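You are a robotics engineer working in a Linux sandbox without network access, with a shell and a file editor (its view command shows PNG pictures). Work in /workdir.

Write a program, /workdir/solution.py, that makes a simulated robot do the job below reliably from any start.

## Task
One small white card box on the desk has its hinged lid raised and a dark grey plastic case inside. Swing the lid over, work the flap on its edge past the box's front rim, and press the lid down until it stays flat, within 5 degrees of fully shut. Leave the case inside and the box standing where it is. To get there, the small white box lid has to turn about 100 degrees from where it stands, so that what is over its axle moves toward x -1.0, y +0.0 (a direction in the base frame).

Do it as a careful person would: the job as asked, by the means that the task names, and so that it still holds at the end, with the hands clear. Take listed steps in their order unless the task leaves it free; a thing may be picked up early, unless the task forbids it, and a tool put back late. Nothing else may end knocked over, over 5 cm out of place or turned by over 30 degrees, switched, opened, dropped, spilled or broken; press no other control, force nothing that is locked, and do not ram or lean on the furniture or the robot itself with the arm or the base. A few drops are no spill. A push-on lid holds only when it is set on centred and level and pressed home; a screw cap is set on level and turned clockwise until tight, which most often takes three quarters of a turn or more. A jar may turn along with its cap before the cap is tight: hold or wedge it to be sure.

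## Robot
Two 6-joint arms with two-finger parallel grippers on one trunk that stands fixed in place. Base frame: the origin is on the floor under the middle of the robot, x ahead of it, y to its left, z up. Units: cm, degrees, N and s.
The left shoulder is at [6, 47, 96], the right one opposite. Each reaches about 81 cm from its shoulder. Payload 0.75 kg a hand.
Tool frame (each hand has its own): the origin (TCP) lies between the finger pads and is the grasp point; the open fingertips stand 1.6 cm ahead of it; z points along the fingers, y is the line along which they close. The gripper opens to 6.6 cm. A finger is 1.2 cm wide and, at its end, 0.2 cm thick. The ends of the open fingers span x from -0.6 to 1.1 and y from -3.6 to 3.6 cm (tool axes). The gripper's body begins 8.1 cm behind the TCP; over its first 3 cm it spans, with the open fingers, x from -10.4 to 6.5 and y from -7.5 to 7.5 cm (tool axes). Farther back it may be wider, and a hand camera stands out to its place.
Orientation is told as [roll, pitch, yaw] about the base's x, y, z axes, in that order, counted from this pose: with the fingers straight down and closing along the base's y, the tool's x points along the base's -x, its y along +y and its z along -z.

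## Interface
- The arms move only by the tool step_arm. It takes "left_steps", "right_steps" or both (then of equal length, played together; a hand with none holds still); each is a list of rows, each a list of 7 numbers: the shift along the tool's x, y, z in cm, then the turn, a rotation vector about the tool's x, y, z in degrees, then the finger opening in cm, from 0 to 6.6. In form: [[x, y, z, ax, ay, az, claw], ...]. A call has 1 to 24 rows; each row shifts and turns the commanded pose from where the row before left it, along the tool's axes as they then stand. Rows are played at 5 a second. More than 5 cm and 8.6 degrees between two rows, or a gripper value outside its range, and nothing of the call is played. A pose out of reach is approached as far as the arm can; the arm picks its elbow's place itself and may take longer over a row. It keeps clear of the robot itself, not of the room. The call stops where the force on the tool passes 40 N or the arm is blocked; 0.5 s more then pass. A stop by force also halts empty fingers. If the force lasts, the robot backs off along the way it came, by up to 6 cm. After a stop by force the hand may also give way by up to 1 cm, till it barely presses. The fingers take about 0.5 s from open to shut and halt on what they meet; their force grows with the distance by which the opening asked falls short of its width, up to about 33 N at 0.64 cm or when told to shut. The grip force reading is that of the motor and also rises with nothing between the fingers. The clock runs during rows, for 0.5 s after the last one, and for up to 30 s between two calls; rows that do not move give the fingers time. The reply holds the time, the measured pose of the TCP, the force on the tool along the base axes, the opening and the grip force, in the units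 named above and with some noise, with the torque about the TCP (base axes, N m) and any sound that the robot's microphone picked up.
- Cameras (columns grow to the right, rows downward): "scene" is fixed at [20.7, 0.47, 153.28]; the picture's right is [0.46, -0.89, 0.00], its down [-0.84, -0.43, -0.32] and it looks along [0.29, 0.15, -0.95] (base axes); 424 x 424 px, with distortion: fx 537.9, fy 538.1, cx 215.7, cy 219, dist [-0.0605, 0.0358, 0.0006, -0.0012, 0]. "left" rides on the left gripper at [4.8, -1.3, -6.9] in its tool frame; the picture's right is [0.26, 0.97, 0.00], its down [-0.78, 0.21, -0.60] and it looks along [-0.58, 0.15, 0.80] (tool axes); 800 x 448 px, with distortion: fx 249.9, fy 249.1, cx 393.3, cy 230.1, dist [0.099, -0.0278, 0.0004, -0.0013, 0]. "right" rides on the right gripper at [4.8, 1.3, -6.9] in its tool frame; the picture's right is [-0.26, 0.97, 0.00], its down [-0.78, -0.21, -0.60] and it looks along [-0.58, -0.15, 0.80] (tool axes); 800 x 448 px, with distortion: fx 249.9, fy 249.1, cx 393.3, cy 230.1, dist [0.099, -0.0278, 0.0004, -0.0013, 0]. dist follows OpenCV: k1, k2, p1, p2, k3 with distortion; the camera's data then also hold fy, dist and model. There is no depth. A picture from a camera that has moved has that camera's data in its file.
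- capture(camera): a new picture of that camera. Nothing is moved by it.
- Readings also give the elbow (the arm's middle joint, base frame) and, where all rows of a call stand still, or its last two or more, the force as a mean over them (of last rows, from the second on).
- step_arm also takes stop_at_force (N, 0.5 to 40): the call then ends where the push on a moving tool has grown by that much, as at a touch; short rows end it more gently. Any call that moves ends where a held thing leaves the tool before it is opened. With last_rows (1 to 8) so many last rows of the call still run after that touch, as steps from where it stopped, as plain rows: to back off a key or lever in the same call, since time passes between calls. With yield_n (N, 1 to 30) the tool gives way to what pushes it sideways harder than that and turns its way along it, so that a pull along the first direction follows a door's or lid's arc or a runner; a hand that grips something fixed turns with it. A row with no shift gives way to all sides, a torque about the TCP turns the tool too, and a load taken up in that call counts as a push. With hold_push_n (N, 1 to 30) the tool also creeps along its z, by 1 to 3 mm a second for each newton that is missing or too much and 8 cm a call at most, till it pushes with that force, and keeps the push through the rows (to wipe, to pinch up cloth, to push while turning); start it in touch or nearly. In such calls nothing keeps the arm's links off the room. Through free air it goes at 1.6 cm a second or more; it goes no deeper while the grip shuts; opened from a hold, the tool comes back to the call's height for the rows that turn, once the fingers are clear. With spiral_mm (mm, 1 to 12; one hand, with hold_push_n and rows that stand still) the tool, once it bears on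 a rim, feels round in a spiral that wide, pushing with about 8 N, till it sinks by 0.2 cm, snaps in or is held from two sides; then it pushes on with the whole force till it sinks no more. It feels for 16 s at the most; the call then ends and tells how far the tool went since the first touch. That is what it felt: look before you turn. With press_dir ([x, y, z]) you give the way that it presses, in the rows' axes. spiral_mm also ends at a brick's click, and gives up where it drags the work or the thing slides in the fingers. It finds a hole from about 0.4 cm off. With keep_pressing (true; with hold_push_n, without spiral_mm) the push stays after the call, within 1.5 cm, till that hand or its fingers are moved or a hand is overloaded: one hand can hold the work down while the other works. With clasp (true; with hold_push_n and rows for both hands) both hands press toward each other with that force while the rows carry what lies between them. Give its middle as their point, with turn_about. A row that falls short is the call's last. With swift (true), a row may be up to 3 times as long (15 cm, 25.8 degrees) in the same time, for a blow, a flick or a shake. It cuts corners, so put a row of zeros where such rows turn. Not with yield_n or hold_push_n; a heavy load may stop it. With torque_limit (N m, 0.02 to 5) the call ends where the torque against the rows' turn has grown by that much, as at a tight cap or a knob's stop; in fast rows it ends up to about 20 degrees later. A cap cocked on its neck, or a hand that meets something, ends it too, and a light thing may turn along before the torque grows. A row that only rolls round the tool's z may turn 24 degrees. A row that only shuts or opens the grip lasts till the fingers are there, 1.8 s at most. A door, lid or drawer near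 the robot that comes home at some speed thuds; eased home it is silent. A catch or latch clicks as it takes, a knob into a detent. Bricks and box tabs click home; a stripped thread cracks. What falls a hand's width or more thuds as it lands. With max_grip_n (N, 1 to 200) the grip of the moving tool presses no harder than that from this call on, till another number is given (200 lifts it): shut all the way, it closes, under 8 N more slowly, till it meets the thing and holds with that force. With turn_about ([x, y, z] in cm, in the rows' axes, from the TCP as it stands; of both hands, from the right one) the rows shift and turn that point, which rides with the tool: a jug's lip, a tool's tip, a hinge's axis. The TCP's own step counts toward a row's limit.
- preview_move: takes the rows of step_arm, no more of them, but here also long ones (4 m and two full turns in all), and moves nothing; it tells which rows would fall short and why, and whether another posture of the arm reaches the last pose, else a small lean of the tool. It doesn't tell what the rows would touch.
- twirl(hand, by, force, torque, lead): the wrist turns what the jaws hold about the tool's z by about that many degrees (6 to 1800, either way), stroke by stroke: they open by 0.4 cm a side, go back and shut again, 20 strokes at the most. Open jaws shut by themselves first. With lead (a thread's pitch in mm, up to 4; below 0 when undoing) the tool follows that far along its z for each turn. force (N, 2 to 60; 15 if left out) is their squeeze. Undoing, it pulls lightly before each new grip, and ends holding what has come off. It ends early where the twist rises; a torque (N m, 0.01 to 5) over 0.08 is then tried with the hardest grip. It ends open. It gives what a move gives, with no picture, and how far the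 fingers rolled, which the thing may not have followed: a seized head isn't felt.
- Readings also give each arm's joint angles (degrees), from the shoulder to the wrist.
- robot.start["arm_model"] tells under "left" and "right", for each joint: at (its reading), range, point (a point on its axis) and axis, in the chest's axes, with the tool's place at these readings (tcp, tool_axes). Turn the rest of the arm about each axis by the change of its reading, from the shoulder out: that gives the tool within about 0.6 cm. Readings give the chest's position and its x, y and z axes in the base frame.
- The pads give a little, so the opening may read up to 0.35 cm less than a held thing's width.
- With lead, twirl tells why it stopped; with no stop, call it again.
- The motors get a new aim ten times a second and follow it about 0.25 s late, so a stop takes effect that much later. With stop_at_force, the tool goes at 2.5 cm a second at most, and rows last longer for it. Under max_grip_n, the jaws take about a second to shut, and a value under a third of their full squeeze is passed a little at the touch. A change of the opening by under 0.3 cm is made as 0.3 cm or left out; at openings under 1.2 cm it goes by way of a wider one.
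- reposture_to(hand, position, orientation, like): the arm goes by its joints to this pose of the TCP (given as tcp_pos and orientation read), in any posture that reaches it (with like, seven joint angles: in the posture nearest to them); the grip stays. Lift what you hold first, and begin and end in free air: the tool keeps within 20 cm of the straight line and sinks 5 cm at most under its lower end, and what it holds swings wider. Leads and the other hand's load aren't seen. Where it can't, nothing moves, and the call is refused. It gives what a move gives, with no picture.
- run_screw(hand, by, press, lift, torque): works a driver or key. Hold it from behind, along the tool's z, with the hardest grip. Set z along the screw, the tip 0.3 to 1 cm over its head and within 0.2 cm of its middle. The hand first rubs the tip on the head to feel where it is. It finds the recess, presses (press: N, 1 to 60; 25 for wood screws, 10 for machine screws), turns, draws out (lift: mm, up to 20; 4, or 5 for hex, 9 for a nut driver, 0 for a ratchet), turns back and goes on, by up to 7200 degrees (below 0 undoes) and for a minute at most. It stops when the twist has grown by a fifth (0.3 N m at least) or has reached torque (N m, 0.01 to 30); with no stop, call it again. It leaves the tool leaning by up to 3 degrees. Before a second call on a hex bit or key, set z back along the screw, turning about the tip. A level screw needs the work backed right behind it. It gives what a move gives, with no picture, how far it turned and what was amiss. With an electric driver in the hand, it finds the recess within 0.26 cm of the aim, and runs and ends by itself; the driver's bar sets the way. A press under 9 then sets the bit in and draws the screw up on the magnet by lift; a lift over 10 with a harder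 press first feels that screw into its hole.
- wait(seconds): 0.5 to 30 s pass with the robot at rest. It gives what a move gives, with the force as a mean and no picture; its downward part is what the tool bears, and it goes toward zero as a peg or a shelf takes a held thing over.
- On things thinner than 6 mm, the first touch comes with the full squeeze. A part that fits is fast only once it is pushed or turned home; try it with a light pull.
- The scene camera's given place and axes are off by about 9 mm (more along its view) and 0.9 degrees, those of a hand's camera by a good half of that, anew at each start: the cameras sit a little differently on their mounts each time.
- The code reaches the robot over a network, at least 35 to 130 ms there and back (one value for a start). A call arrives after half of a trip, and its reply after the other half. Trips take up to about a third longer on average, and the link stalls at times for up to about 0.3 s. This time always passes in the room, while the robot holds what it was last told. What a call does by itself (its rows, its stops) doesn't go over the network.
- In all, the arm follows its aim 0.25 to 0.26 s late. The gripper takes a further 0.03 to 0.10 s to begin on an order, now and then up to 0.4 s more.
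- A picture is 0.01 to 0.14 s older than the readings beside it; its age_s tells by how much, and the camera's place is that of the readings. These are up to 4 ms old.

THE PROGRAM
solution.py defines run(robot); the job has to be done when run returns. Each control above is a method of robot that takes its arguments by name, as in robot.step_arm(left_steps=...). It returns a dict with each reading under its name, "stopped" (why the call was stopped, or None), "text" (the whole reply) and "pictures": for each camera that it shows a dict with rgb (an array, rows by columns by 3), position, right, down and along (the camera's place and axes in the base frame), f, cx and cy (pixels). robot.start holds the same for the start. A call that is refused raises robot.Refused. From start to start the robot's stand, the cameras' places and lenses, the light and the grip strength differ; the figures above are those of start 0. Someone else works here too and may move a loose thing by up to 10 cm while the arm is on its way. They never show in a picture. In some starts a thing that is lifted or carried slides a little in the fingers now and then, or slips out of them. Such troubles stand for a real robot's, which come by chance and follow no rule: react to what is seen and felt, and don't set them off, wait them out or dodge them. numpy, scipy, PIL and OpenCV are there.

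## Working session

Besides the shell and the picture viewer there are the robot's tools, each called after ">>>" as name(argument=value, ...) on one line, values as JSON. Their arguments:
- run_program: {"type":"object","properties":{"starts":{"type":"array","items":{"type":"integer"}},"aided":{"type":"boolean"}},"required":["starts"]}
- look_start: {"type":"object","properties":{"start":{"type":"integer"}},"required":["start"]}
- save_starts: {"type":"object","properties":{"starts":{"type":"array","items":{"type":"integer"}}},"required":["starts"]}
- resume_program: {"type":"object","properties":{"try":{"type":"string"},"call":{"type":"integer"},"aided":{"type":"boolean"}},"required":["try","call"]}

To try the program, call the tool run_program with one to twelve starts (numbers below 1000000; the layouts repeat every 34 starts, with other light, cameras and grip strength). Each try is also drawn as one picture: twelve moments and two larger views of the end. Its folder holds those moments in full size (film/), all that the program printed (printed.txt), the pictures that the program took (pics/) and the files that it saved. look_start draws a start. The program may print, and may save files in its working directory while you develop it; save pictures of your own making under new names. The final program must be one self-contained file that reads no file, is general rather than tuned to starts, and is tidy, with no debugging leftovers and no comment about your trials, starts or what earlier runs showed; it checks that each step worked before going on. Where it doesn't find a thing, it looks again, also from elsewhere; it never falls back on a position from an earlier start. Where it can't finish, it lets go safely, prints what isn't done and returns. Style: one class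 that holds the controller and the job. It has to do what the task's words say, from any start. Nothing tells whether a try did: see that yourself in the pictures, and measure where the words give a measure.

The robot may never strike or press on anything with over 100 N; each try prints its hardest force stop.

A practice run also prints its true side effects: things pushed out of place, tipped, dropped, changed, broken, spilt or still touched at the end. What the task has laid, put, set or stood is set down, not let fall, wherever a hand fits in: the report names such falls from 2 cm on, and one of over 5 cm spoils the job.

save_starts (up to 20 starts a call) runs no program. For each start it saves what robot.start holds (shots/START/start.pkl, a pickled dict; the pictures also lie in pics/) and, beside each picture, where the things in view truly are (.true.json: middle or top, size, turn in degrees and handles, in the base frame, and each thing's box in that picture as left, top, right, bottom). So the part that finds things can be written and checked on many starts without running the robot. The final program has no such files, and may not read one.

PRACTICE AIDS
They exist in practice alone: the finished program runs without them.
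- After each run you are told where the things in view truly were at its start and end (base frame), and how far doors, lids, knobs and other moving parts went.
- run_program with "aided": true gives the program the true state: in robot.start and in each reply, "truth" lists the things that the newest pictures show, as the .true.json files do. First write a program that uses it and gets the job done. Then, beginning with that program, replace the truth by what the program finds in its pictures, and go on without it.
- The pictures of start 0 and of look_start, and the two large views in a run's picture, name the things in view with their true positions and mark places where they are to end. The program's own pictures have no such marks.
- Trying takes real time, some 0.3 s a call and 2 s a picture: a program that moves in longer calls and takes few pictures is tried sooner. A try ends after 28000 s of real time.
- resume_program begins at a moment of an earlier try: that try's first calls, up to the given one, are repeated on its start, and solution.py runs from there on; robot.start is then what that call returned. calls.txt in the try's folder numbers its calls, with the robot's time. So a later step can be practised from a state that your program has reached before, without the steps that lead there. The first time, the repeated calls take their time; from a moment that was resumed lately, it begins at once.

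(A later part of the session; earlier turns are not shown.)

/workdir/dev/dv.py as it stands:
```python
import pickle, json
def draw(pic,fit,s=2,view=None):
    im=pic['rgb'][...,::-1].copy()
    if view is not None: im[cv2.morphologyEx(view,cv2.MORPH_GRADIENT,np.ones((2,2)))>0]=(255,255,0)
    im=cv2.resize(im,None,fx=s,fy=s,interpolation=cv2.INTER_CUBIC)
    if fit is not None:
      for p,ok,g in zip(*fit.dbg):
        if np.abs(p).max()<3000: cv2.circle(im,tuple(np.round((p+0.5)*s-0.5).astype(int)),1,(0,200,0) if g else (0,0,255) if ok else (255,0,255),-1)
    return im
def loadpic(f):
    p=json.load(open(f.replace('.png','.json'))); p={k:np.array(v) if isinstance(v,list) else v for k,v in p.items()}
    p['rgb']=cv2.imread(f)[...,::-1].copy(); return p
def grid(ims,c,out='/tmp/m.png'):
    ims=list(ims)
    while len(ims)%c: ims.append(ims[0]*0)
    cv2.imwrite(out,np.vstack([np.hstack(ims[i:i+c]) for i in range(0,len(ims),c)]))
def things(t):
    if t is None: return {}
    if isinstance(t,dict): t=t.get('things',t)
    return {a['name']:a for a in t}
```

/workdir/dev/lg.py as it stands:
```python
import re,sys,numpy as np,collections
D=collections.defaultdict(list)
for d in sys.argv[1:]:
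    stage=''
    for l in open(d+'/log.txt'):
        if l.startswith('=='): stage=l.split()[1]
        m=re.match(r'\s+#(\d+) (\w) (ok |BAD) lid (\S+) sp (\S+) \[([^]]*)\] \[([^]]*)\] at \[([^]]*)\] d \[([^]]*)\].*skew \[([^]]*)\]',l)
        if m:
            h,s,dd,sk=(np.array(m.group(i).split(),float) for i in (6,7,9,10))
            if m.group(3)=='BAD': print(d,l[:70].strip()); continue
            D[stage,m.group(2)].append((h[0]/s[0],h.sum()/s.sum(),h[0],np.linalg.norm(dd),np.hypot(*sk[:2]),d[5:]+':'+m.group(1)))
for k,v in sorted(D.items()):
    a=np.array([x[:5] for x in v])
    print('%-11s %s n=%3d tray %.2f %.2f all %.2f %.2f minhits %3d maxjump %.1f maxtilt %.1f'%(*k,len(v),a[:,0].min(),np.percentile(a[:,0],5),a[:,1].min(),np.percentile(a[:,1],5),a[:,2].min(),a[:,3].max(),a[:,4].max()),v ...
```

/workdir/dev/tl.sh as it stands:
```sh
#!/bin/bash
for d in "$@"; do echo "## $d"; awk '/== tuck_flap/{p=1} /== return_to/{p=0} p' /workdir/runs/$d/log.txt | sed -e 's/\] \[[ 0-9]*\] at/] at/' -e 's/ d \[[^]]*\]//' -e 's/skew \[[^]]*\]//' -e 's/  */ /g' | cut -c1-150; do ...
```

>>> run_program(starts=[3060,3063,3066,3069,3072,3094,3097,3100,3103,3106], aided=true)

```text
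start 3060: the program ran to its end; ended at 112 s after 81 calls; force stops 0; side effects: none; picture: runs/043_start3060/film.png
truly, at the start (base frame, cm): small white box lid middle [54.0, 6.1, 76.4], turned to 99.6 degrees (shut 0.0, open 150.0); small white box tuck flap middle [54.1, 6.1, 79.5], turned to -36.6 degrees (shut -40.0, open 20.0); board case middle [50.5, 6.0, 72.0], turned -90.0 degrees; small white box middle [50.4, 6.0, 71.9], turned -90.0 degrees; brown camera box middle [55.5, 5.1, 73.0], turned -91.0 degrees; brown camera box lid middle [57.0, 5.1, 73.0], turned to -0.0 degrees (shut 0.0, open 150.0); computer mouse middle [45.8, 35.5, 59.0], turned -77.0 degrees; desk crank middle [40.7, 9.6, 60.2], turned to -0.0 degrees (shut 0.0, open 14400.0); headphones middle [69.6, -3.9, 74.4], turned -90.0 degrees; right ear cup middle [66.7, 3.1, 75.6], turned to 0.0 degrees (shut 0.0, open 25.0); mouse mat middle [48.9, 35.4, 56.9], turned -90.0 degrees; right key middle [39.6, 47.0, 59.3], slid to -0.0 (shut 0.0, open 0.4); down key middle [39.6, 48.9, 59.3], slid to -0.0 (shut 0.0, open 0.4); Up key middle [41.5, 48.9, 59.4], slid to -0.0 (shut 0.0, open 0.4); left key middle [39.6, 50.8, 59.3], slid to -0.0 (shut 0.0, open 0.4); left ear cup middle [72.5, 3.1, 75.6], turned to -0.0 degrees (shut 0.0, open -25.0)
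truly, at the end (base frame, cm): small white box lid middle [50.6, 6.1, 73.3], turned to -0.0 degrees (shut 0.0, open 150.0); small white box middle [50.6, 6.1, 71.9], turned -87.0 degrees; brown camera box middle [55.5, 5.1, 73.0], turned -91.0 degrees; brown camera box lid middle [57.0, 5.1, 73.0], turned to -0.0 degrees (shut 0.0, open 150.0); computer mouse middle [45.8, 35.5, 59.0], turned -77.0 degrees; desk crank middle [40.7, 9.6, 60.2], turned to -0.0 degrees (shut 0.0, open 14400.0); right key middle [39.6, 47.0, 59.3], slid to -0.0 (shut 0.0, open 0.4)
truly, parts that move: small white box lid turns from 0 (shut) to 150 (open) degrees: 99.6 at the start, -0 to 99.6 on the way, -0 at the end; small white box tuck flap turns from -40 (shut) to 20 (open) degrees: -36.6 at the start, -36.9 to 20 on the way, -0.2 at the end; brown camera box lid turns from 0 (shut) to 150 (open) degrees: -0 at the start, -0 to -0 on the way, -0 at the end; desk crank turns from 0 (shut) to 14400 (open) degrees: -0 at the start, -0 to -0 on the way, -0 at the end; right ear cup turns from 0 (shut) to 25 (open) degrees: 0 at the start, 0 to 0 on the way, 0 at the end; right key slides from 0 (shut) to 4 (open) mm: -0 at the start, -0 to -0 on the way, -0 at the end; down key slides from 0 (shut) to 4 (open) mm: -0 at the start, -0 to -0 on the way, -0 at the end; Up key slides from 0 (shut) to 4 (open) mm: -0 at the start, -0 to -0 on the way, -0 at the end
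surve  100.0/37 (99.6/-36.6); swing  20.2/38 (19.7/-36.9); tuck_  17.6/-20 (17.2/20.0); [ ([73, 129, 0], [75, 129, 1]) ([73, 96, 1], [75, 96, 42]) ] surve  6.5/-3 (5.7/4.0); surve  -0.2/-3 (-0.0/-0.2); The box is shut: its flap is inside and its lid 0.0 degrees from flat.

start 3063: the program ran to its end; ended at 118 s after 80 calls; force stops 0; side effects: none; picture: runs/043_start3063/film.png
truly, at the start (base frame, cm): small white box lid middle [54.0, 6.1, 76.4], turned to 99.6 degrees (shut 0.0, open 150.0); small white box tuck flap middle [54.1, 6.1, 79.5], turned to -36.6 degrees (shut -40.0, open 20.0); board case middle [50.5, 6.0, 72.0], turned -90.0 degrees; small white box middle [50.4, 6.0, 71.9], turned -90.0 degrees; brown camera box middle [55.5, 5.1, 73.0], turned -91.0 degrees; brown camera box lid middle [57.0, 5.1, 73.0], turned to -0.0 degrees (shut 0.0, open 150.0); right speaker grille middle [81.1, 28.3, 84.9], turned -91.0 degrees; headphones middle [69.6, -3.9, 74.4], turned -90.0 degrees; right ear cup middle [66.7, 3.1, 75.6], turned to 0.0 degrees (shut 0.0, open 25.0); computer mouse middle [45.8, 35.5, 59.0], turned -77.0 degrees; mouse mat middle [48.9, 35.4, 56.9], turned -90.0 degrees; desk crank middle [40.7, 9.6, 60.2], turned to -0.0 degrees (shut 0.0, open 14400.0); wooden writing slope middle [55.7, 62.4, 74.1], turned -89.0 degrees; left ear cup middle [72.5, 3.1, 75.6], turned to -0.0 degrees (shut 0.0, open -25.0); right key middle [39.6, 47.0, 59.3], slid to -0.0 (shut 0.0, open 0.4); Up key middle [41.5, 48.9, 59.4], slid to -0.0 (shut 0.0, open 0.4)
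truly, at the end (base frame, cm): small white box lid middle [50.7, 6.2, 73.3], turned to -0.0 degrees (shut 0.0, open 150.0); small white box middle [50.7, 6.2, 71.9], turned -87.0 degrees; brown camera box middle [55.5, 5.1, 73.0], turned -90.0 degrees; brown camera box lid middle [57.0, 5.1, 73.0], turned to -0.0 degrees (shut 0.0, open 150.0); computer mouse middle [45.8, 35.5, 59.0], turned -77.0 degrees; desk crank middle [40.7, 9.6, 60.2], turned to -0.0 degrees (shut 0.0, open 14400.0); right key middle [39.6, 47.0, 59.3], slid to -0.0 (shut 0.0, open 0.4)
truly, parts that move: small white box lid turns from 0 (shut) to 150 (open) degrees: 99.6 at the start, 0 to 99.6 on the way, -0 at the end; small white box tuck flap turns from -40 (shut) to 20 (open) degrees: -36.6 at the start, -36.9 to 20 on the way, -0.2 at the end; brown camera box lid turns from 0 (shut) to 150 (open) degrees: -0 at the start, -0 to -0 on the way, -0 at the end; right ear cup turns from 0 (shut) to 25 (open) degrees: 0 at the start, 0 to 0 on the way, 0 at the end; desk crank turns from 0 (shut) to 14400 (open) degrees: -0 at the start, -0 to -0 on the way, -0 at the end; left ear cup turns from 0 (shut) to -25 (open) degrees: -0 at the start, -0 to -0 on the way, -0 at the end; right key slides from 0 (shut) to 4 (open) mm: -0 at the start, -0 to -0 on the way, -0 at the end; Up key slides from 0 (shut) to 4 (open) mm: -0 at the start, -0 to -0 on the way, -0 at the end
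right stance 1; surve  100.0/37 (99.6/-36.6); swing  19.9/36 (19.8/-36.9); tuck_  13.2/-18 (12.0/20.0); [ ([75, 133, 0], [77, 133, 2]) ([76, 100, 2], [77, 100, 43]) ] surve  6.9/-3 (6.3/4.3); surve  -0.3/-3 (-0.0/-0.2); The box is shut: its flap is inside and its lid 0.0 degrees from flat.

start 3066: the program ran to its end; ended at 167 s after 130 calls; force stops 0; side effects: none; picture: runs/043_start3066/film.png
truly, at the start (base frame, cm): small white box lid middle [54.0, 6.1, 76.4], turned to 99.6 degrees (shut 0.0, open 150.0); small white box tuck flap middle [54.1, 6.1, 79.5], turned to -36.6 degrees (shut -40.0, open 20.0); board case middle [50.5, 6.0, 72.0], turned -90.0 degrees; small white box middle [50.4, 6.0, 71.9], turned -90.0 degrees; right clamp knob middle [42.7, 23.7, 63.7], turned to 0.0 degrees (shut 0.0, open 90.0); brown camera box middle [55.5, 5.1, 73.0], turned -91.0 degrees; brown camera box lid middle [57.0, 5.1, 73.0], turned to -0.0 degrees (shut 0.0, open 150.0); desk crank middle [40.7, 9.6, 60.2], turned to -0.0 degrees (shut 0.0, open 14400.0); right ear cup middle [66.7, 3.1, 75.6], turned to 0.0 degrees (shut 0.0, open 25.0); computer mouse middle [45.8, 35.5, 59.0], turned -77.0 degrees; mouse mat middle [48.9, 35.4, 56.9], turned -90.0 degrees
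truly, at the end (base frame, cm): small white box lid middle [50.9, 6.4, 73.3], turned to -0.0 degrees (shut 0.0, open 150.0); small white box middle [50.9, 6.4, 71.9], turned -88.0 degrees; brown camera box middle [55.7, 5.1, 73.0], turned -88.0 degrees; brown camera box lid middle [57.2, 5.1, 73.0], turned to -0.0 degrees (shut 0.0, open 150.0); computer mouse middle [45.8, 35.5, 59.0], turned -77.0 degrees; desk crank middle [40.7, 9.6, 60.2], turned to -0.0 degrees (shut 0.0, open 14400.0)
truly, parts that move: small white box lid turns from 0 (shut) to 150 (open) degrees: 99.6 at the start, -0 to 99.6 on the way, -0 at the end; small white box tuck flap turns from -40 (shut) to 20 (open) degrees: -36.6 at the start, -36.9 to 20 on the way, -0.2 at the end; right clamp knob turns from 0 (shut) to 90 (open) degrees: 0 at the start, 0 to 0 on the way, 0 at the end; brown camera box lid turns from 0 (shut) to 150 (open) degrees: -0 at the start, -0 to -0 on the way, -0 at the end; desk crank turns from 0 (shut) to 14400 (open) degrees: -0 at the start, -0 to -0 on the way, -0 at the end; right ear cup turns from 0 (shut) to 25 (open) degrees: 0 at the start, 0 to 0 on the way, 0 at the end; right key slides from 0 (shut) to 4 (open) mm: -0 at the start, -0 to -0 on the way, -0 at the end; left ear cup turns from 0 (shut) to -25 (open) degrees: -0 at the start, -0 to -0 on the way, -0 at the end
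surve  100.0/37 (99.6/-36.6); swing  19.6/34 (19.5/-36.9); tuck_  10.6/-4 (10.5/3.8); [ ([78, 124, 0], [80, 134, 2]) ([77, 102, 42], [79, 102, 43]) ] surve  9.1/37 (8.6/-36.6); tuck_  12.8/-19 (12.3/18.1); [ ([73, 129, 0], [75, 129, 1]) ([73, 96, 1], [75, 96, 42]) ] surve  6.1/-3 (5.5/3.9); surve  0.2/-3 (-0.0/-0.2); The box is shut: its flap is inside and its lid 0.2 degrees from flat.

start 3069: the program ran to its end; ended at 164 s after 100 calls; force stops 0; side effects: none; picture: runs/043_start3069/film.png
truly, at the start (base frame, cm): small white box lid middle [54.0, 6.1, 76.4], turned to 99.6 degrees (shut 0.0, open 150.0); small white box tuck flap middle [54.1, 6.1, 79.5], turned to -36.6 degrees (shut -40.0, open 20.0); board case middle [50.5, 6.0, 72.0], turned -90.0 degrees; small white box middle [50.4, 6.0, 71.9], turned -90.0 degrees; brown camera box middle [55.5, 5.1, 73.0], turned -91.0 degrees; brown camera box lid middle [57.0, 5.1, 73.0], turned to -0.0 degrees (shut 0.0, open 150.0); computer mouse middle [45.8, 35.5, 59.0], turned -77.0 degrees; right ear cup middle [66.7, 3.1, 75.6], turned to 0.0 degrees (shut 0.0, open 25.0); right speaker grille middle [81.1, 28.3, 84.9], turned -91.0 degrees; headphones middle [69.6, -3.9, 74.4], turned -90.0 degrees; mouse mat middle [48.9, 35.4, 56.9], turned -90.0 degrees; desk crank middle [40.7, 9.6, 60.2], turned to -0.0 degrees (shut 0.0, open 14400.0); right key middle [39.6, 47.0, 59.3], slid to -0.0 (shut 0.0, open 0.4); left ear cup middle [72.5, 3.1, 75.6], turned to -0.0 degrees (shut 0.0, open -25.0); down key middle [39.6, 48.9, 59.3], slid to -0.0 (shut 0.0, open 0.4); wooden writing slope middle [55.7, 62.4, 74.1], turned -89.0 degrees
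truly, at the end (base frame, cm): small white box lid middle [50.8, 6.0, 73.3], turned to -0.0 degrees (shut 0.0, open 150.0); small white box middle [50.8, 6.0, 71.9], turned -84.0 degrees; brown camera box middle [55.7, 5.1, 73.0], turned -87.0 degrees; brown camera box lid middle [57.2, 5.2, 73.0], turned to -0.0 degrees (shut 0.0, open 150.0); computer mouse middle [45.8, 35.5, 59.0], turned -77.0 degrees; desk crank middle [40.7, 9.6, 60.2], turned to -0.0 degrees (shut 0.0, open 14400.0)
truly, parts that move: small white box lid turns from 0 (shut) to 150 (open) degrees: 99.6 at the start, -0 to 99.6 on the way, -0 at the end; small white box tuck flap turns from -40 (shut) to 20 (open) degrees: -36.6 at the start, -36.9 to 20 on the way, -0.2 at the end; brown camera box lid turns from 0 (shut) to 150 (open) degrees: -0 at the start, -0 to -0 on the way, -0 at the end; right ear cup turns from 0 (shut) to 25 (open) degrees: 0 at the start, 0 to 0 on the way, 0 at the end; desk crank turns from 0 (shut) to 14400 (open) degrees: -0 at the start, -0 to -0 on the way, -0 at the end; right key slides from 0 (shut) to 4 (open) mm: -0 at the start, -0 to -0 on the way, -0 at the end; left ear cup turns from 0 (shut) to -25 (open) degrees: -0 at the start, -0 to -0 on the way, -0 at the end; down key slides from 0 (shut) to 4 (open) mm: -0 at the start, -0 to -0 on the way, -0 at the end
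right stance 1; surve  99.7/37 (99.6/-36.6); swing  19.7/36 (19.6/-36.9); tuck_  12.5/-19 (12.0/19.6); [ ([68, 117, 0], [72, 117, 1]) ([68, 84, 1], [72, 84, 42]) ] surve  5.5/-3 (4.9/3.6); Drawing back: the left camera does not show the box where it was.
surve  -1.3/-3 (-0.0/None); The box is shut: its flap is inside and its lid 0.0 degrees from flat.

start 3072: the program ran to its end; ended at 115 s after 78 calls; force stops 0; side effects: none; picture: runs/043_start3072/film.png
truly, at the start (base frame, cm): small white box lid middle [54.0, 6.1, 76.4], turned to 99.6 degrees (shut 0.0, open 150.0); small white box tuck flap middle [54.1, 6.1, 79.5], turned to -36.6 degrees (shut -40.0, open 20.0); board case middle [50.5, 6.0, 72.0], turned -90.0 degrees; small white box middle [50.4, 6.0, 71.9], turned -90.0 degrees; right clamp knob middle [42.7, 23.7, 63.7], turned to 0.0 degrees (shut 0.0, open 90.0); brown camera box middle [55.5, 5.1, 73.0], turned -91.0 degrees; brown camera box lid middle [57.0, 5.1, 73.0], turned to -0.0 degrees (shut 0.0, open 150.0); desk crank middle [40.7, 9.6, 60.2], turned to -0.0 degrees (shut 0.0, open 14400.0); right ear cup middle [66.7, 3.1, 75.6], turned to 0.0 degrees (shut 0.0, open 25.0); computer mouse middle [45.8, 35.5, 59.0], turned -77.0 degrees
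truly, at the end (base frame, cm): small white box lid middle [50.7, 6.1, 73.3], turned to -0.0 degrees (shut 0.0, open 150.0); small white box middle [50.7, 6.1, 71.9], turned -88.0 degrees; brown camera box middle [55.5, 5.1, 73.0], turned -91.0 degrees; brown camera box lid middle [57.0, 5.1, 73.0], turned to -0.0 degrees (shut 0.0, open 150.0); desk crank middle [40.7, 9.6, 60.2], turned to -0.0 degrees (shut 0.0, open 14400.0)
truly, parts that move: small white box lid turns from 0 (shut) to 150 (open) degrees: 99.6 at the start, -0 to 99.6 on the way, -0 at the end; small white box tuck flap turns from -40 (shut) to 20 (open) degrees: -36.6 at the start, -36.9 to 20 on the way, -0.2 at the end; right clamp knob turns from 0 (shut) to 90 (open) degrees: 0 at the start, 0 to 0 on the way, 0 at the end; brown camera box lid turns from 0 (shut) to 150 (open) degrees: -0 at the start, -0 to -0 on the way, -0 at the end; desk crank turns from 0 (shut) to 14400 (open) degrees: -0 at the start, -0 to -0 on the way, -0 at the end; right ear cup turns from 0 (shut) to 25 (open) degrees: 0 at the start, 0 to 0 on the way, 0 at the end; right key slides from 0 (shut) to 4 (open) mm: -0 at the start, -0 to -0 on the way, -0 at the end; left ear cup turns from 0 (shut) to -25 (open) degrees: -0 at the start, -0 to -0 on the way, -0 at the end
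right stance 1; surve  100.1/37 (99.6/-36.6); swing  19.6/37 (19.3/-36.9); tuck_  14.5/-20 (14.1/20.0); [ ([69, 124, 0], [71, 124, 1]) ([68, 91, 1], [70, 91, 42]) ] surve  4.5/-3 (3.9/3.0); surve  0.1/-3 (-0.0/-0.2); The box is shut: its flap is inside and its lid 0.1 degrees from flat.

start 3094: the program ran to its end; ended at 119 s after 79 calls; force stops 0; side effects: none; picture: runs/043_start3094/film.png
truly, at the start (base frame, cm): small white box lid middle [54.0, 6.1, 76.4], turned to 99.6 degrees (shut 0.0, open 150.0); small white box tuck flap middle [54.1, 6.1, 79.5], turned to -36.6 degrees (shut -40.0, open 20.0); board case middle [50.5, 6.0, 72.0], turned -90.0 degrees; small white box middle [50.4, 6.0, 71.9], turned -90.0 degrees; brown camera box middle [55.5, 5.1, 73.0], turned -91.0 degrees; brown camera box lid middle [57.0, 5.1, 73.0], turned to -0.0 degrees (shut 0.0, open 150.0); right ear cup middle [66.7, 3.1, 75.6], turned to 0.0 degrees (shut 0.0, open 25.0); headphones middle [69.6, -3.9, 74.4], turned -90.0 degrees; left ear cup middle [72.5, 3.1, 75.6], turned to -0.0 degrees (shut 0.0, open -25.0); desk crank middle [40.7, 9.6, 60.2], turned to -0.0 degrees (shut 0.0, open 14400.0); headphone pouch middle [74.5, 0.8, 71.2], turned -90.0 degrees
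truly, at the end (base frame, cm): small white box lid middle [50.4, 6.3, 73.3], turned to -0.0 degrees (shut 0.0, open 150.0); small white box middle [50.4, 6.3, 71.9], turned -89.0 degrees; brown camera box middle [55.5, 5.1, 73.0], turned -91.0 degrees; brown camera box lid middle [57.0, 5.1, 73.0], turned to -0.0 degrees (shut 0.0, open 150.0); computer mouse middle [45.8, 35.5, 59.0], turned -77.0 degrees; desk crank middle [40.7, 9.6, 60.2], turned to -0.0 degrees (shut 0.0, open 14400.0); right key middle [39.6, 47.0, 59.3], slid to -0.0 (shut 0.0, open 0.4)
truly, parts that move: small white box lid turns from 0 (shut) to 150 (open) degrees: 99.6 at the start, -0 to 99.6 on the way, -0 at the end; small white box tuck flap turns from -40 (shut) to 20 (open) degrees: -36.6 at the start, -36.9 to 20 on the way, -0.2 at the end; brown camera box lid turns from 0 (shut) to 150 (open) degrees: -0 at the start, -0 to -0 on the way, -0 at the end; right ear cup turns from 0 (shut) to 25 (open) degrees: 0 at the start, 0 to 0 on the way, 0 at the end; left ear cup turns from 0 (shut) to -25 (open) degrees: -0 at the start, -0 to -0 on the way, -0 at the end; desk crank turns from 0 (shut) to 14400 (open) degrees: -0 at the start, -0 to -0 on the way, -0 at the end; right key slides from 0 (shut) to 4 (open) mm: -0 at the start, -0 to -0 on the way, -0 at the end; Up key slides from 0 (shut) to 4 (open) mm: -0 at the start, -0 to -0 on the way, -0 at the end
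surve  100.2/37 (99.6/-36.6); swing  19.8/37 (19.6/-36.9); tuck_  15.9/-19 (14.4/20.0); [ ([70, 131, 0], [72, 131, 1]) ([69, 98, 1], [71, 98, 42]) ] surve  4.7/-3 (4.1/3.2); surve  -1.7/-3 (-0.0/-0.2); The box is shut: its flap is inside and its lid 0.0 degrees from flat.

start 3097: the program ran to its end; ended at 121 s after 80 calls; force stops 0; side effects: none; picture: runs/043_start3097/film.png
truly, at the start (base frame, cm): small white box lid middle [54.0, 6.1, 76.4], turned to 99.6 degrees (shut 0.0, open 150.0); small white box tuck flap middle [54.1, 6.1, 79.5], turned to -36.6 degrees (shut -40.0, open 20.0); board case middle [50.5, 6.0, 72.0], turned -90.0 degrees; small white box middle [50.4, 6.0, 71.9], turned -90.0 degrees; brown camera box middle [55.5, 5.1, 73.0], turned -91.0 degrees; brown camera box lid middle [57.0, 5.1, 73.0], turned to -0.0 degrees (shut 0.0, open 150.0); right ear cup middle [66.7, 3.1, 75.6], turned to 0.0 degrees (shut 0.0, open 25.0); headphones middle [69.6, -3.9, 74.4], turned -90.0 degrees; right speaker grille middle [81.1, 28.3, 84.9], turned -91.0 degrees; computer mouse middle [45.8, 35.5, 59.0], turned -77.0 degrees; mouse mat middle [48.9, 35.4, 56.9], turned -90.0 degrees; wooden writing slope middle [55.7, 62.4, 74.1], turned -89.0 degrees; desk crank middle [40.7, 9.6, 60.2], turned to -0.0 degrees (shut 0.0, open 14400.0); right key middle [39.6, 47.0, 59.3], slid to -0.0 (shut 0.0, open 0.4); left ear cup middle [72.5, 3.1, 75.6], turned to -0.0 degrees (shut 0.0, open -25.0); Up key middle [41.5, 48.9, 59.4], slid to -0.0 (shut 0.0, open 0.4)
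truly, at the end (base frame, cm): small white box lid middle [50.5, 6.2, 73.3], turned to -0.0 degrees (shut 0.0, open 150.0); small white box middle [50.5, 6.2, 71.9], turned -89.0 degrees; brown camera box middle [55.5, 5.1, 73.0], turned -91.0 degrees; brown camera box lid middle [57.0, 5.1, 73.0], turned to -0.0 degrees (shut 0.0, open 150.0); computer mouse middle [45.8, 35.5, 59.0], turned -77.0 degrees; desk crank middle [40.7, 9.6, 60.2], turned to -0.0 degrees (shut 0.0, open 14400.0); right key middle [39.6, 47.0, 59.3], slid to -0.0 (shut 0.0, open 0.4)
truly, parts that move: small white box lid turns from 0 (shut) to 150 (open) degrees: 99.6 at the start, -0 to 99.6 on the way, -0 at the end; small white box tuck flap turns from -40 (shut) to 20 (open) degrees: -36.6 at the start, -36.9 to 20 on the way, -0.2 at the end; brown camera box lid turns from 0 (shut) to 150 (open) degrees: -0 at the start, -0 to -0 on the way, -0 at the end; right ear cup turns from 0 (shut) to 25 (open) degrees: 0 at the start, 0 to 0 on the way, 0 at the end; desk crank turns from 0 (shut) to 14400 (open) degrees: -0 at the start, -0 to -0 on the way, -0 at the end; right key slides from 0 (shut) to 4 (open) mm: -0 at the start, -0 to -0 on the way, -0 at the end; left ear cup turns from 0 (shut) to -25 (open) degrees: -0 at the start, -0 to -0 on the way, -0 at the end; Up key slides from 0 (shut) to 4 (open) mm: -0 at the start, -0 to -0 on the way, -0 at the end
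right stance 1; surve  100.3/37 (99.6/-36.6); swing  17.7/36 (17.3/-36.9); tuck_  15.8/-20 (15.2/20.0); [ ([74, 132, 0], [76, 132, 1]) ([73, 99, 1], [75, 99, 42]) ] surve  6.1/-3 (5.7/4.0); surve  0.3/-3 (-0.0/-0.2); The box is shut: its flap is inside and its lid 0.3 degrees from flat.

start 3100: the program ran to its end; ended at 111 s after 78 calls; force stops 0; side effects: none; picture: runs/043_start3100/film.png
truly, at the start (base frame, cm): small white box lid middle [54.0, 6.1, 76.4], turned to 99.6 degrees (shut 0.0, open 150.0); small white box tuck flap middle [54.1, 6.1, 79.5], turned to -36.6 degrees (shut -40.0, open 20.0); board case middle [50.5, 6.0, 72.0], turned -90.0 degrees; small white box middle [50.4, 6.0, 71.9], turned -90.0 degrees; brown camera box middle [55.5, 5.1, 73.0], turned -91.0 degrees; brown camera box lid middle [57.0, 5.1, 73.0], turned to -0.0 degrees (shut 0.0, open 150.0); computer mouse middle [45.8, 35.5, 59.0], turned -77.0 degrees; right ear cup middle [66.7, 3.1, 75.6], turned to 0.0 degrees (shut 0.0, open 25.0); right speaker grille middle [81.1, 28.3, 84.9], turned -91.0 degrees; desk crank middle [40.7, 9.6, 60.2], turned to -0.0 degrees (shut 0.0, open 14400.0); mouse mat middle [48.9, 35.4, 56.9], turned -90.0 degrees; headphones middle [69.6, -3.9, 74.4], turned -90.0 degrees; right key middle [39.6, 47.0, 59.3], slid to -0.0 (shut 0.0, open 0.4); Up key middle [41.5, 48.9, 59.4], slid to -0.0 (shut 0.0, open 0.4); down key middle [39.6, 48.9, 59.3], slid to -0.0 (shut 0.0, open 0.4); wooden writing slope middle [55.6, 62.4, 74.1], turned -89.0 degrees
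truly, at the end (base frame, cm): small white box lid middle [50.3, 6.3, 73.3], turned to -0.0 degrees (shut 0.0, open 150.0); small white box middle [50.3, 6.3, 71.9], turned -90.0 degrees; brown camera box middle [55.5, 5.1, 73.0], turned -91.0 degrees; brown camera box lid middle [57.0, 5.1, 73.0], turned to -0.0 degrees (shut 0.0, open 150.0); computer mouse middle [45.8, 35.5, 59.0], turned -77.0 degrees; desk crank middle [40.7, 9.6, 60.2], turned to -0.0 degrees (shut 0.0, open 14400.0); right key middle [39.6, 47.0, 59.3], slid to -0.0 (shut 0.0, open 0.4)
truly, parts that move: small white box lid turns from 0 (shut) to 150 (open) degrees: 99.6 at the start, -0 to 99.6 on the way, -0 at the end; small white box tuck flap turns from -40 (shut) to 20 (open) degrees: -36.6 at the start, -36.9 to 20 on the way, -0.2 at the end; brown camera box lid turns from 0 (shut) to 150 (open) degrees: -0 at the start, -0 to -0 on the way, -0 at the end; right ear cup turns from 0 (shut) to 25 (open) degrees: 0 at the start, 0 to 0 on the way, 0 at the end; desk crank turns from 0 (shut) to 14400 (open) degrees: -0 at the start, -0 to -0 on the way, -0 at the end; right key slides from 0 (shut) to 4 (open) mm: -0 at the start, -0 to -0 on the way, -0 at the end; Up key slides from 0 (shut) to 4 (open) mm: -0 at the start, -0 to -0 on the way, -0 at the end; down key slides from 0 (shut) to 4 (open) mm: -0 at the start, -0 to -0 on the way, -0 at the end
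surve  99.2/37 (99.6/-36.6); swing  20.8/37 (20.7/-36.9); tuck_  17.5/-19 (16.3/20.0); [ ([73, 131, 0], [75, 132, 1]) ([73, 99, 1], [75, 99, 42]) ] surve  5.9/-3 (5.5/3.9); surve  0.2/-3 (-0.0/-0.2); The box is shut: its flap is inside and its lid 0.2 degrees from flat.

start 3103: the program ran to its end; ended at 113 s after 80 calls; force stops 0; side effects: none; picture: runs/043_start3103/film.png
truly, at the start (base frame, cm): small white box lid middle [54.0, 6.1, 76.4], turned to 99.6 degrees (shut 0.0, open 150.0); small white box tuck flap middle [54.1, 6.1, 79.5], turned to -36.6 degrees (shut -40.0, open 20.0); board case middle [50.5, 6.0, 72.0], turned -90.0 degrees; small white box middle [50.4, 6.0, 71.9], turned -90.0 degrees; brown camera box middle [55.5, 5.1, 73.0], turned -91.0 degrees; brown camera box lid middle [57.0, 5.1, 73.0], turned to -0.0 degrees (shut 0.0, open 150.0); right speaker grille middle [81.1, 28.3, 84.9], turned -91.0 degrees; computer mouse middle [45.8, 35.5, 59.0], turned -77.0 degrees; mouse mat middle [48.9, 35.4, 56.9], turned -90.0 degrees; wooden writing slope middle [55.7, 62.4, 74.1], turned -89.0 degrees; right ear cup middle [66.7, 3.1, 75.6], turned to 0.0 degrees (shut 0.0, open 25.0); right key middle [39.6, 47.0, 59.3], slid to -0.0 (shut 0.0, open 0.4); headphones middle [69.6, -3.9, 74.4], turned -90.0 degrees; Up key middle [41.5, 48.9, 59.4], slid to -0.0 (shut 0.0, open 0.4); down key middle [39.6, 48.9, 59.3], slid to -0.0 (shut 0.0, open 0.4); desk crank middle [40.7, 9.6, 60.2], turned to -0.0 degrees (shut 0.0, open 14400.0)
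truly, at the end (base frame, cm): small white box lid middle [50.9, 6.0, 73.3], turned to -0.0 degrees (shut 0.0, open 150.0); small white box middle [50.9, 6.0, 71.9], turned -86.0 degrees; brown camera box middle [55.6, 5.1, 73.0], turned -88.0 degrees; brown camera box lid middle [57.1, 5.1, 73.0], turned to -0.0 degrees (shut 0.0, open 150.0); computer mouse middle [45.8, 35.5, 59.0], turned -77.0 degrees; desk crank middle [40.7, 9.6, 60.2], turned to -0.0 degrees (shut 0.0, open 14400.0)
truly, parts that move: small white box lid turns from 0 (shut) to 150 (open) degrees: 99.6 at the start, -0 to 99.6 on the way, -0 at the end; small white box tuck flap turns from -40 (shut) to 20 (open) degrees: -36.6 at the start, -36.9 to 20 on the way, -0.2 at the end; brown camera box lid turns from 0 (shut) to 150 (open) degrees: -0 at the start, -0 to -0 on the way, -0 at the end; right ear cup turns from 0 (shut) to 25 (open) degrees: 0 at the start, 0 to 0 on the way, 0 at the end; right key slides from 0 (shut) to 4 (open) mm: -0 at the start, -0 to -0 on the way, -0 at the end; Up key slides from 0 (shut) to 4 (open) mm: -0 at the start, -0 to -0 on the way, -0 at the end; down key slides from 0 (shut) to 4 (open) mm: -0 at the start, -0 to -0 on the way, -0 at the end; desk crank turns from 0 (shut) to 14400 (open) degrees: -0 at the start, -0 to -0 on the way, -0 at the end
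right stance 1; surve  100.1/37 (99.6/-36.6); swing  18.1/35 (17.9/-36.9); tuck_  12.4/-18 (12.2/17.0); [ ([73, 132, 1], [75, 132, 1]) ([72, 99, 1], [74, 99, 42]) ] surve  5.6/-3 (5.0/3.7); surve  -0.0/-3 (-0.0/-0.2); The box is shut: its flap is inside and its lid 0.0 degrees from flat.

start 3106: the program ran to its end; ended at 114 s after 82 calls; force stops 0; side effects: none; picture: runs/043_start3106/film.png
truly, at the start (base frame, cm): small white box lid middle [54.0, 6.1, 76.4], turned to 99.6 degrees (shut 0.0, open 150.0); small white box tuck flap middle [54.1, 6.1, 79.5], turned to -36.6 degrees (shut -40.0, open 20.0); right clamp knob middle [42.7, 23.7, 63.7], turned to 0.0 degrees (shut 0.0, open 90.0); board case middle [50.5, 6.0, 72.0], turned -90.0 degrees; small white box middle [50.4, 6.0, 71.9], turned -90.0 degrees; brown camera box middle [55.5, 5.1, 73.0], turned -91.0 degrees; brown camera box lid middle [57.0, 5.1, 73.0], turned to -0.0 degrees (shut 0.0, open 150.0); desk crank middle [40.7, 9.6, 60.2], turned to -0.0 degrees (shut 0.0, open 14400.0); computer mouse middle [45.8, 35.5, 59.0], turned -77.0 degrees; right ear cup middle [66.7, 3.1, 75.6], turned to 0.0 degrees (shut 0.0, open 25.0); mouse mat middle [48.9, 35.4, 56.9], turned -90.0 degrees; headphones middle [69.6, -3.9, 74.4], turned -90.0 degrees; right key middle [39.6, 47.0, 59.3], slid to -0.0 (shut 0.0, open 0.4); down key middle [39.6, 48.9, 59.3], slid to -0.0 (shut 0.0, open 0.4); Up key middle [41.5, 48.9, 59.4], slid to -0.0 (shut 0.0, open 0.4)
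truly, at the end (base frame, cm): small white box lid middle [50.7, 6.1, 73.3], turned to -0.0 degrees (shut 0.0, open 150.0); small white box middle [50.7, 6.1, 71.9], turned -87.0 degrees; brown camera box middle [55.5, 5.1, 73.0], turned -91.0 degrees; brown camera box lid middle [57.0, 5.1, 73.0], turned to -0.0 degrees (shut 0.0, open 150.0); desk crank middle [40.7, 9.6, 60.2], turned to -0.0 degrees (shut 0.0, open 14400.0)
truly, parts that move: small white box lid turns from 0 (shut) to 150 (open) degrees: 99.6 at the start, -0 to 99.6 on the way, -0 at the end; small white box tuck flap turns from -40 (shut) to 20 (open) degrees: -36.6 at the start, -36.9 to 20 on the way, -0.2 at the end; right clamp knob turns from 0 (shut) to 90 (open) degrees: 0 at the start, 0 to 0 on the way, 0 at the end; brown camera box lid turns from 0 (shut) to 150 (open) degrees: -0 at the start, -0 to -0 on the way, -0 at the end; desk crank turns from 0 (shut) to 14400 (open) degrees: -0 at the start, -0 to -0 on the way, -0 at the end; right ear cup turns from 0 (shut) to 25 (open) degrees: 0 at the start, 0 to 0 on the way, 0 at the end; right key slides from 0 (shut) to 4 (open) mm: -0 at the start, -0 to -0 on the way, -0 at the end; down key slides from 0 (shut) to 4 (open) mm: -0 at the start, -0 to -0 on the way, -0 at the end
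right stance 3; surve  100.3/37 (99.6/-36.6); swing  19.4/38 (19.2/-36.9); tuck_  15.2/-20 (14.3/20.0); [ ([73, 132, 0], [75, 132, 1]) ([73, 99, 1], [74, 99, 42]) ] surve  6.0/-3 (5.2/3.8); surve  0.0/-3 (-0.0/-0.2); The box is shut: its flap is inside and its lid 0.0 degrees from flat.
```

```bash
cd /workdir; dev/tl.sh 043_start3066 | head -34; echo; awk '/== press_lid/{p=1} /== search/{p=0} p' runs/043_start3069/log.txt | sed -e 's/skew.*fits/f/' -e 's/  */ /g' | cut -c1-170
```

```text
## 043_start3066
== tuck_flap
t=48.1 r -> [-5.5 0.5 5.5] err [-0.11 0.12 -0.08] ('L', array([3.72, 3.67, 1.64]))
 #42 r ok lid 17.0 sp 37 [74 52 33] at [-5.74 0.44 5.22] fits 1 [192] TRUE [50.3, 6.1, 71.9] -89.0 lid 17.1 splay 36.9
t=50.0 r -> [-4.27 2.6 4.44] err [-0.14 0. -0.07] ('L', array([3.74, 3.66, 1.69]))
 #43 r ok lid 17.2 sp 36 [60 45 28] at [-4.47 2.62 4.33] fits 1 [174] TRUE [50.3, 6.1, 71.9] -89.0 lid 17.1 splay 36.9
t=51.4 r -> [-3.41 3.15 4.18] err [-0.11 -0.05 -0.11] ('L', array([3.74, 3.65, 1.72]))
 #44 r ok lid 17.3 sp 35 [56 38 22] at [-3.52 3.12 4.07] s 0.97 o 0.40 fits 1 [179] TRUE [50.3, 6.1, 71.9] -89.0 lid 17.1 splay 36.9
t=54.0 r -> [-2.79 3.3 3.99] err [-0.15 0.14 -0.08] ('L', array([3.74, 3.65, 1.8 ]))
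 #45 r ok lid 17.4 sp 21 [54 37 21] at [-3.03 3.38 3.9 ] s 0.68 o 0.13 fits 1 [193] TRUE [50.4, 6.1, 71.9] -90.0 lid 16.9 splay 22.3
t=56.1 r -> [-2.45 3.3 3.94] err [-0.28 0.23 -0.11] ('L', array([3.78, 3.65, 1.86]))
 #46 r ok lid 14.1 sp 7 [54 41 22] at [-2.79 3.45 3.8 ] s 0.28 o 0.10 fits 1 [186] TRUE [50.4, 6.2, 72.0] -91.0 lid 13.4 splay 9.1
t=57.7 r -> [-2.35 3.3 3.91] err [-0.34 0.28 -0.12] ('L', array([3.87, 3.73, 1.88]))
 #47 r ok lid 14.2 sp 6 [55 40 22] at [-2.77 3.46 3.81] s 0.27 o 0.09 fits 1 [197] TRUE [50.5, 6.3, 72.0] -91.0 lid 13.4 splay 8.7
t=59.3 r -> [-2.26 3.3 3.88] err [-0.46 0.28 -0.3 ] ('L', array([3.97, 3.81, 1.93]))
 #48 r ok lid 11.8 sp 6 [31 40 21] at [-2.83 3.45 3.56] s 0.28 o 0.11 fits 1 [182] TRUE [50.5, 6.4, 72.0] -91.0 lid 11.1 splay 8.3
t=61.0 r -> [-2.16 3.3 3.85] err [-0.53 0.28 -0.28] ('L', array([4.08, 3.92, 2.01]))
 #49 r ok lid 11.5 sp 3 [31 40 22] at [-2.82 3.44 3.53] s 0.27 o 0.10 fits 1 [195] TRUE [50.6, 6.5, 72.0] -92.0 lid 10.9 splay 5.6
t=62.8 r -> [-2.07 3.3 3.81] err [-0.59 0.38 -0.23] ('L', array([4.21, 3.98, 2.05]))
 #50 r ok lid 11.8 sp -6 [53 38 21] at [-2.77 3.48 3.47] s 0.34 o 0.09 fits 1 [199] TRUE [50.7, 6.6, 72.0] -93.0 lid 11.5 splay -5.5
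t=65.1 r -> [-2.45 3.3 3.48] err [-0.35 0.32 -0.25] ('L', array([4.23, 3.96, 2.12]))
 #51 r ok lid 10.6 sp -4 [46 36 21] at [-2.8 3.54 3.29] s 0.39 o 0.10 fits 1 [197] TRUE [50.6, 6.7, 72.1] -94.0 lid 10.5 splay -3.8
t=68.6 r -> [-2.64 3.3 2.81] err [-0.23 0.28 0.03] ('L', array([4.06, 3.73, 2.21]))
t=71.8 r -> [-3.9 2.9 3.6] err [-0.21 -0.09 -0.51] ('L', array([4. , 3.63, 2.26]))
t=73.2 l -> [4.3 8. 5. ] err [-0.26 0.09 -0.29] ('L', array([4.04, 8.09, 4.71]))
== tuck_flap
t=93.2 r -> [-5.5 0.5 5.5] err [-0.08 0.01 0.01] ('L', array([3.73, 3.7 , 1.51]))
 #74 r ok lid 8.3 sp 37 [40 50 5] at [-5.62 0.32 5.3 ] fits 1 [189] TRUE [50.6, 6.2, 71.9] -88.0 lid 8.6 splay 36.9
t=95.3 r -> [-4.46 2.6 3.31] err [-0.03 0.1 -0.04] ('L', array([3.74, 3.68, 1.57]))
 #75 r ok lid 8.6 sp 37 [34 43 5] at [-4.45 2.69 3.2 ] fits 1 [190] TRUE [50.6, 6.2, 71.9] -88.0 lid 8.6 splay 36.9
t=96.6 r -> [-3.56 3.15 3.18] err [0. 0.04 0.13] ('L', array([3.74, 3.67, 1.6 ]))
 #76 r ok lid 8.6 sp 36 [30 39 2] at [-3.56 3.18 3.27] s 0.74 o 0.48 fits 1 [177] TRUE [50.6, 6.2, 71.9] -88.0 lid 8.6 splay 36.9
t=99.1 r -> [-2.92 3.3 3.08] err [-0. 0. 0.04] ('L', array([3.76, 3.68, 1.67]))
 #77 r ok lid 8.5 sp 16 [30 39 1] at [-3.04 3.24 3.11] s 0.46 o 0.17 fits 1 [187] TRUE [50.6, 6.2, 71.9] -88.0 lid 8.6 splay 18.2

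== press_lid
t=90.1 l -> [-1.7 2.2 4.4] err [ 0. 0.14 -0.11] 
 #70 l ok lid 4.6 sp -4 [60 89 1] [70 91 1] at [-2.5 2.58 4.28] d [-0.8 0.24 -0.01] f 1 [195] TRUE [50.8, 5.9, 71.9] -84.0 lid 4.9 splay -3.6
t=95.1 l -> [-1.7 2.2 3.5] err [-0.24 -0.12 0.05] 
 #71 l ok lid 4.7 sp -4 [53 81 1] [70 85 1] at [-2. 2.04 3.56] d [-0.06 -0.04 0.01] f 1 [200] TRUE [50.8, 5.9, 71.9] -84.0 lid 4.9 splay -3.6
t=97.7 l -> [-1.7 2.2 3.1] err [0.02 0.08 0.12] 
 #72 l ok lid 4.7 sp -4 [41 75 1] [72 78 1] at [-1.66 2.26 3.19] d [ 0.03 -0.03 -0.02] f 9 [208] TRUE [50.8, 5.9, 71.9] -84.0 lid 4.8 splay -3.6
t=101.4 l -> [-1.7 2.2 2.85] err [0.21 0.12 0.07] 
 #81 l ok lid 2.2 sp -3 [25 70 0] [59 70 0] at [-1.5 2.3 2.97] d [-0.01 -0.01 0.05] f 9 [211] TRUE [50.8, 5.9, 71.9] -84.0 lid 2.2 splay -1.8
t=105.4 l -> [-1.7 2.2 2.7] err [0.23 0.12 0.1 ] ['heard: thud'] 
 #90 l BAD lid 0.4 sp -3 [11 53 0] [51 53 0] at [-1.47 2.32 2.8 ] d [0. 0. 0.] f 9 [221] TRUE [50.9, 5.9, 71.9] -84.0 lid -0.0 splay 0.2
```

```bash
cd /workdir; python3 dev/lg.py runs/041_* runs/043_*; cat dev/show.py
```

```text
runs/043_start3069 #90 l BAD lid 0.4 sp -3 [11 53  0] [51 53  0] at [-1.47  2.32  2.8 ]
back_box    l n= 17 tray 0.66 0.79 all 0.78 0.88 minhits  60 maxjump 0.4 maxtilt 3.6 043_start3069:38 043_start3069:38 043_start3066:70
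back_box    r n= 54 tray 0.92 0.94 all 0.95 0.95 minhits  64 maxjump 0.1 maxtilt 4.4 041_start1001:39 041_start1001:41 043_start3069:43
press_lid   l n= 77 tray 0.42 0.69 all 0.74 0.84 minhits  24 maxjump 0.8 maxtilt 4.4 043_start3069:81 043_start3069:81 043_start3069:70
survey      l n= 49 tray 0.75 0.84 all 0.89 0.90 minhits  45 maxjump 0.8 maxtilt 4.4 043_start3066:61 043_start3069:28 041_start2049:85
survey      r n= 49 tray 0.85 0.89 all 0.89 0.92 minhits  47 maxjump 1.9 maxtilt 5.5 041_start1002:79 041_start77:54 041_start2052:53
swing_lid   l n= 16 tray 0.82 0.91 all 0.82 0.90 minhits 116 maxjump 0.6 maxtilt 3.5 043_start3069:35 043_start3069:35 041_start1001:35
swing_lid   r n= 36 tray 0.86 0.93 all 0.87 0.90 minhits  88 maxjump 0.1 maxtilt 4.4 043_start3097:38 043_start3097:38 043_start3100:38
take_posts  l n= 17 tray 0.71 0.80 all 0.82 0.83 minhits  57 maxjump 2.6 maxtilt 4.1 043_start3060:12 043_start3060:12 043_start3094:16
take_posts  r n= 17 tray 0.93 0.94 all 0.85 0.90 minhits  99 maxjump 3.8 maxtilt 7.2 041_start77:6 041_start77:6 041_start2052:4
tuck_flap   r n=139 tray 0.85 0.91 all 0.77 0.92 minhits  30 maxjump 0.8 maxtilt 5.5 043_start3097:51 041_start2052:49 041_start2052:51
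import pickle,glob,sys,os
exec(open(os.environ.get('S1','/workdir/dev/s1.py')).read()); exec(open('/workdir/dev/dv.py').read())
np.set_printoptions(precision=2,suppress=True,linewidth=220)
ims=[]
for a in sys.argv[1:]:
    run,st,n=a.split(':'); f=f'runs/{int(run):03d}_start{st}/fit_{int(n):03d}.pkl'
    pic,view,g,sp,se,T,cam,stage=pickle.load(open(f,'rb'))[:8]; view=view.astype(np.float32)
    r=fit_box(pic,view,g,sp,se)
    print(a,stage,'lid %.1f splay %.0f'%(r.lid,r.splay),r.hits,r.shown,'true',T.get('small white box lid',{}).get('now'),T.get('small white box tuck flap',{}).get('now'))
    im=draw(pic,r,2,view); x0=int(np.clip(np.median(r.dbg[0][:,0])*2-400,0,800)); im=im[:600,x0:x0+800].copy(); cv2.putText(im,a,(5,20),0,0.7,(0,255,255),2); ims.append(im)
grid(ims,2)
```

```bash
cd /workdir; python3 dev/show.py 43:3069:70 43:3069:82 43:3060:72 43:3106:73; grep -A12 '== press_lid' runs/043_start3060/log.txt | grep '#' | cut -c1-90
```

```text
43:3069:70 press_lid lid 4.6 splay -4 [60. 89.  1.] [70. 91.  1.] true 4.9 3.6
  #68 l ok  lid 5.8 sp -4 [64 98  0] [66 99  1] at [-1.85  2.3   4.42] d [-0.33  0.11  0.0
  #69 l ok  lid 5.8 sp -4 [71 90  1] [73 91  1] at [-1.58  1.95  3.65] d [-0.01 -0.04 -0.0
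  #70 l ok  lid 4.6 sp -4 [68 82  1] [71 84  1] at [-1.62  1.96  3.17] d [-0.01  0.    0.0
  #71 l ok  lid 2.2 sp -3 [55 76  0] [59 77  0] at [-1.6   1.93  2.97] d [-0.   -0.02  0. 
  #72 l ok  lid 1.2 sp -3 [46 65  0] [51 65  0] at [-1.61  1.92  2.86] d [0.01 0.02 0.02] Traceback (most recent call last):
  File "/workdir/dev/show.py", line 7, in <module>
    pic,view,g,sp,se,T,cam,stage=pickle.load(open(f,'rb'))[:8]; view=view.astype(np.float32)
                                             ~~~~^^^^^^^^
FileNotFoundError: [Errno 2] No such file or directory: 'runs/043_start3069/fit_082.pkl'
```

```bash
cd /workdir; ls runs/043_start3069 | tr '\n' ' '; python3 dev/show.py 43:3069:70 43:3069:72 43:3069:81 43:3069:90
```

```text
calls.txt film film.png fit_008.pkl fit_012.pkl fit_020.pkl fit_028.pkl fit_035.pkl fit_036.pkl fit_037.pkl fit_038.pkl fit_039.pkl fit_040.pkl fit_041.pkl fit_042.pkl fit_043.pkl fit_044.pkl fit_045.pkl fit_046.pkl fit_047.pkl fit_048.pkl fit_049.pkl fit_050.pkl fit_051.pkl fit_055.pkl fit_061.pkl fit_070.pkl fit_071.pkl fit_072.pkl fit_081.pkl fit_090.pkl fit_112.pkl fit_120.pkl fit_126.pkl fit_134.pkl joints.jsonl log.txt pics printed.txt solution.py 43:3069:70 press_lid lid 4.6 splay -4 [60. 89.  1.] [70. 91.  1.] true 4.9 3.6
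43:3069:72 press_lid lid 4.7 splay -4 [41. 75.  1.] [72. 78.  1.] true 4.8 3.6
43:3069:81 press_lid lid 2.2 splay -3 [25. 70.  0.] [59. 70.  0.] true 2.2 1.8
43:3069:90 press_lid lid 0.4 splay -3 [11. 53.  0.] [51. 53.  0.] true -0.0 -0.2
```

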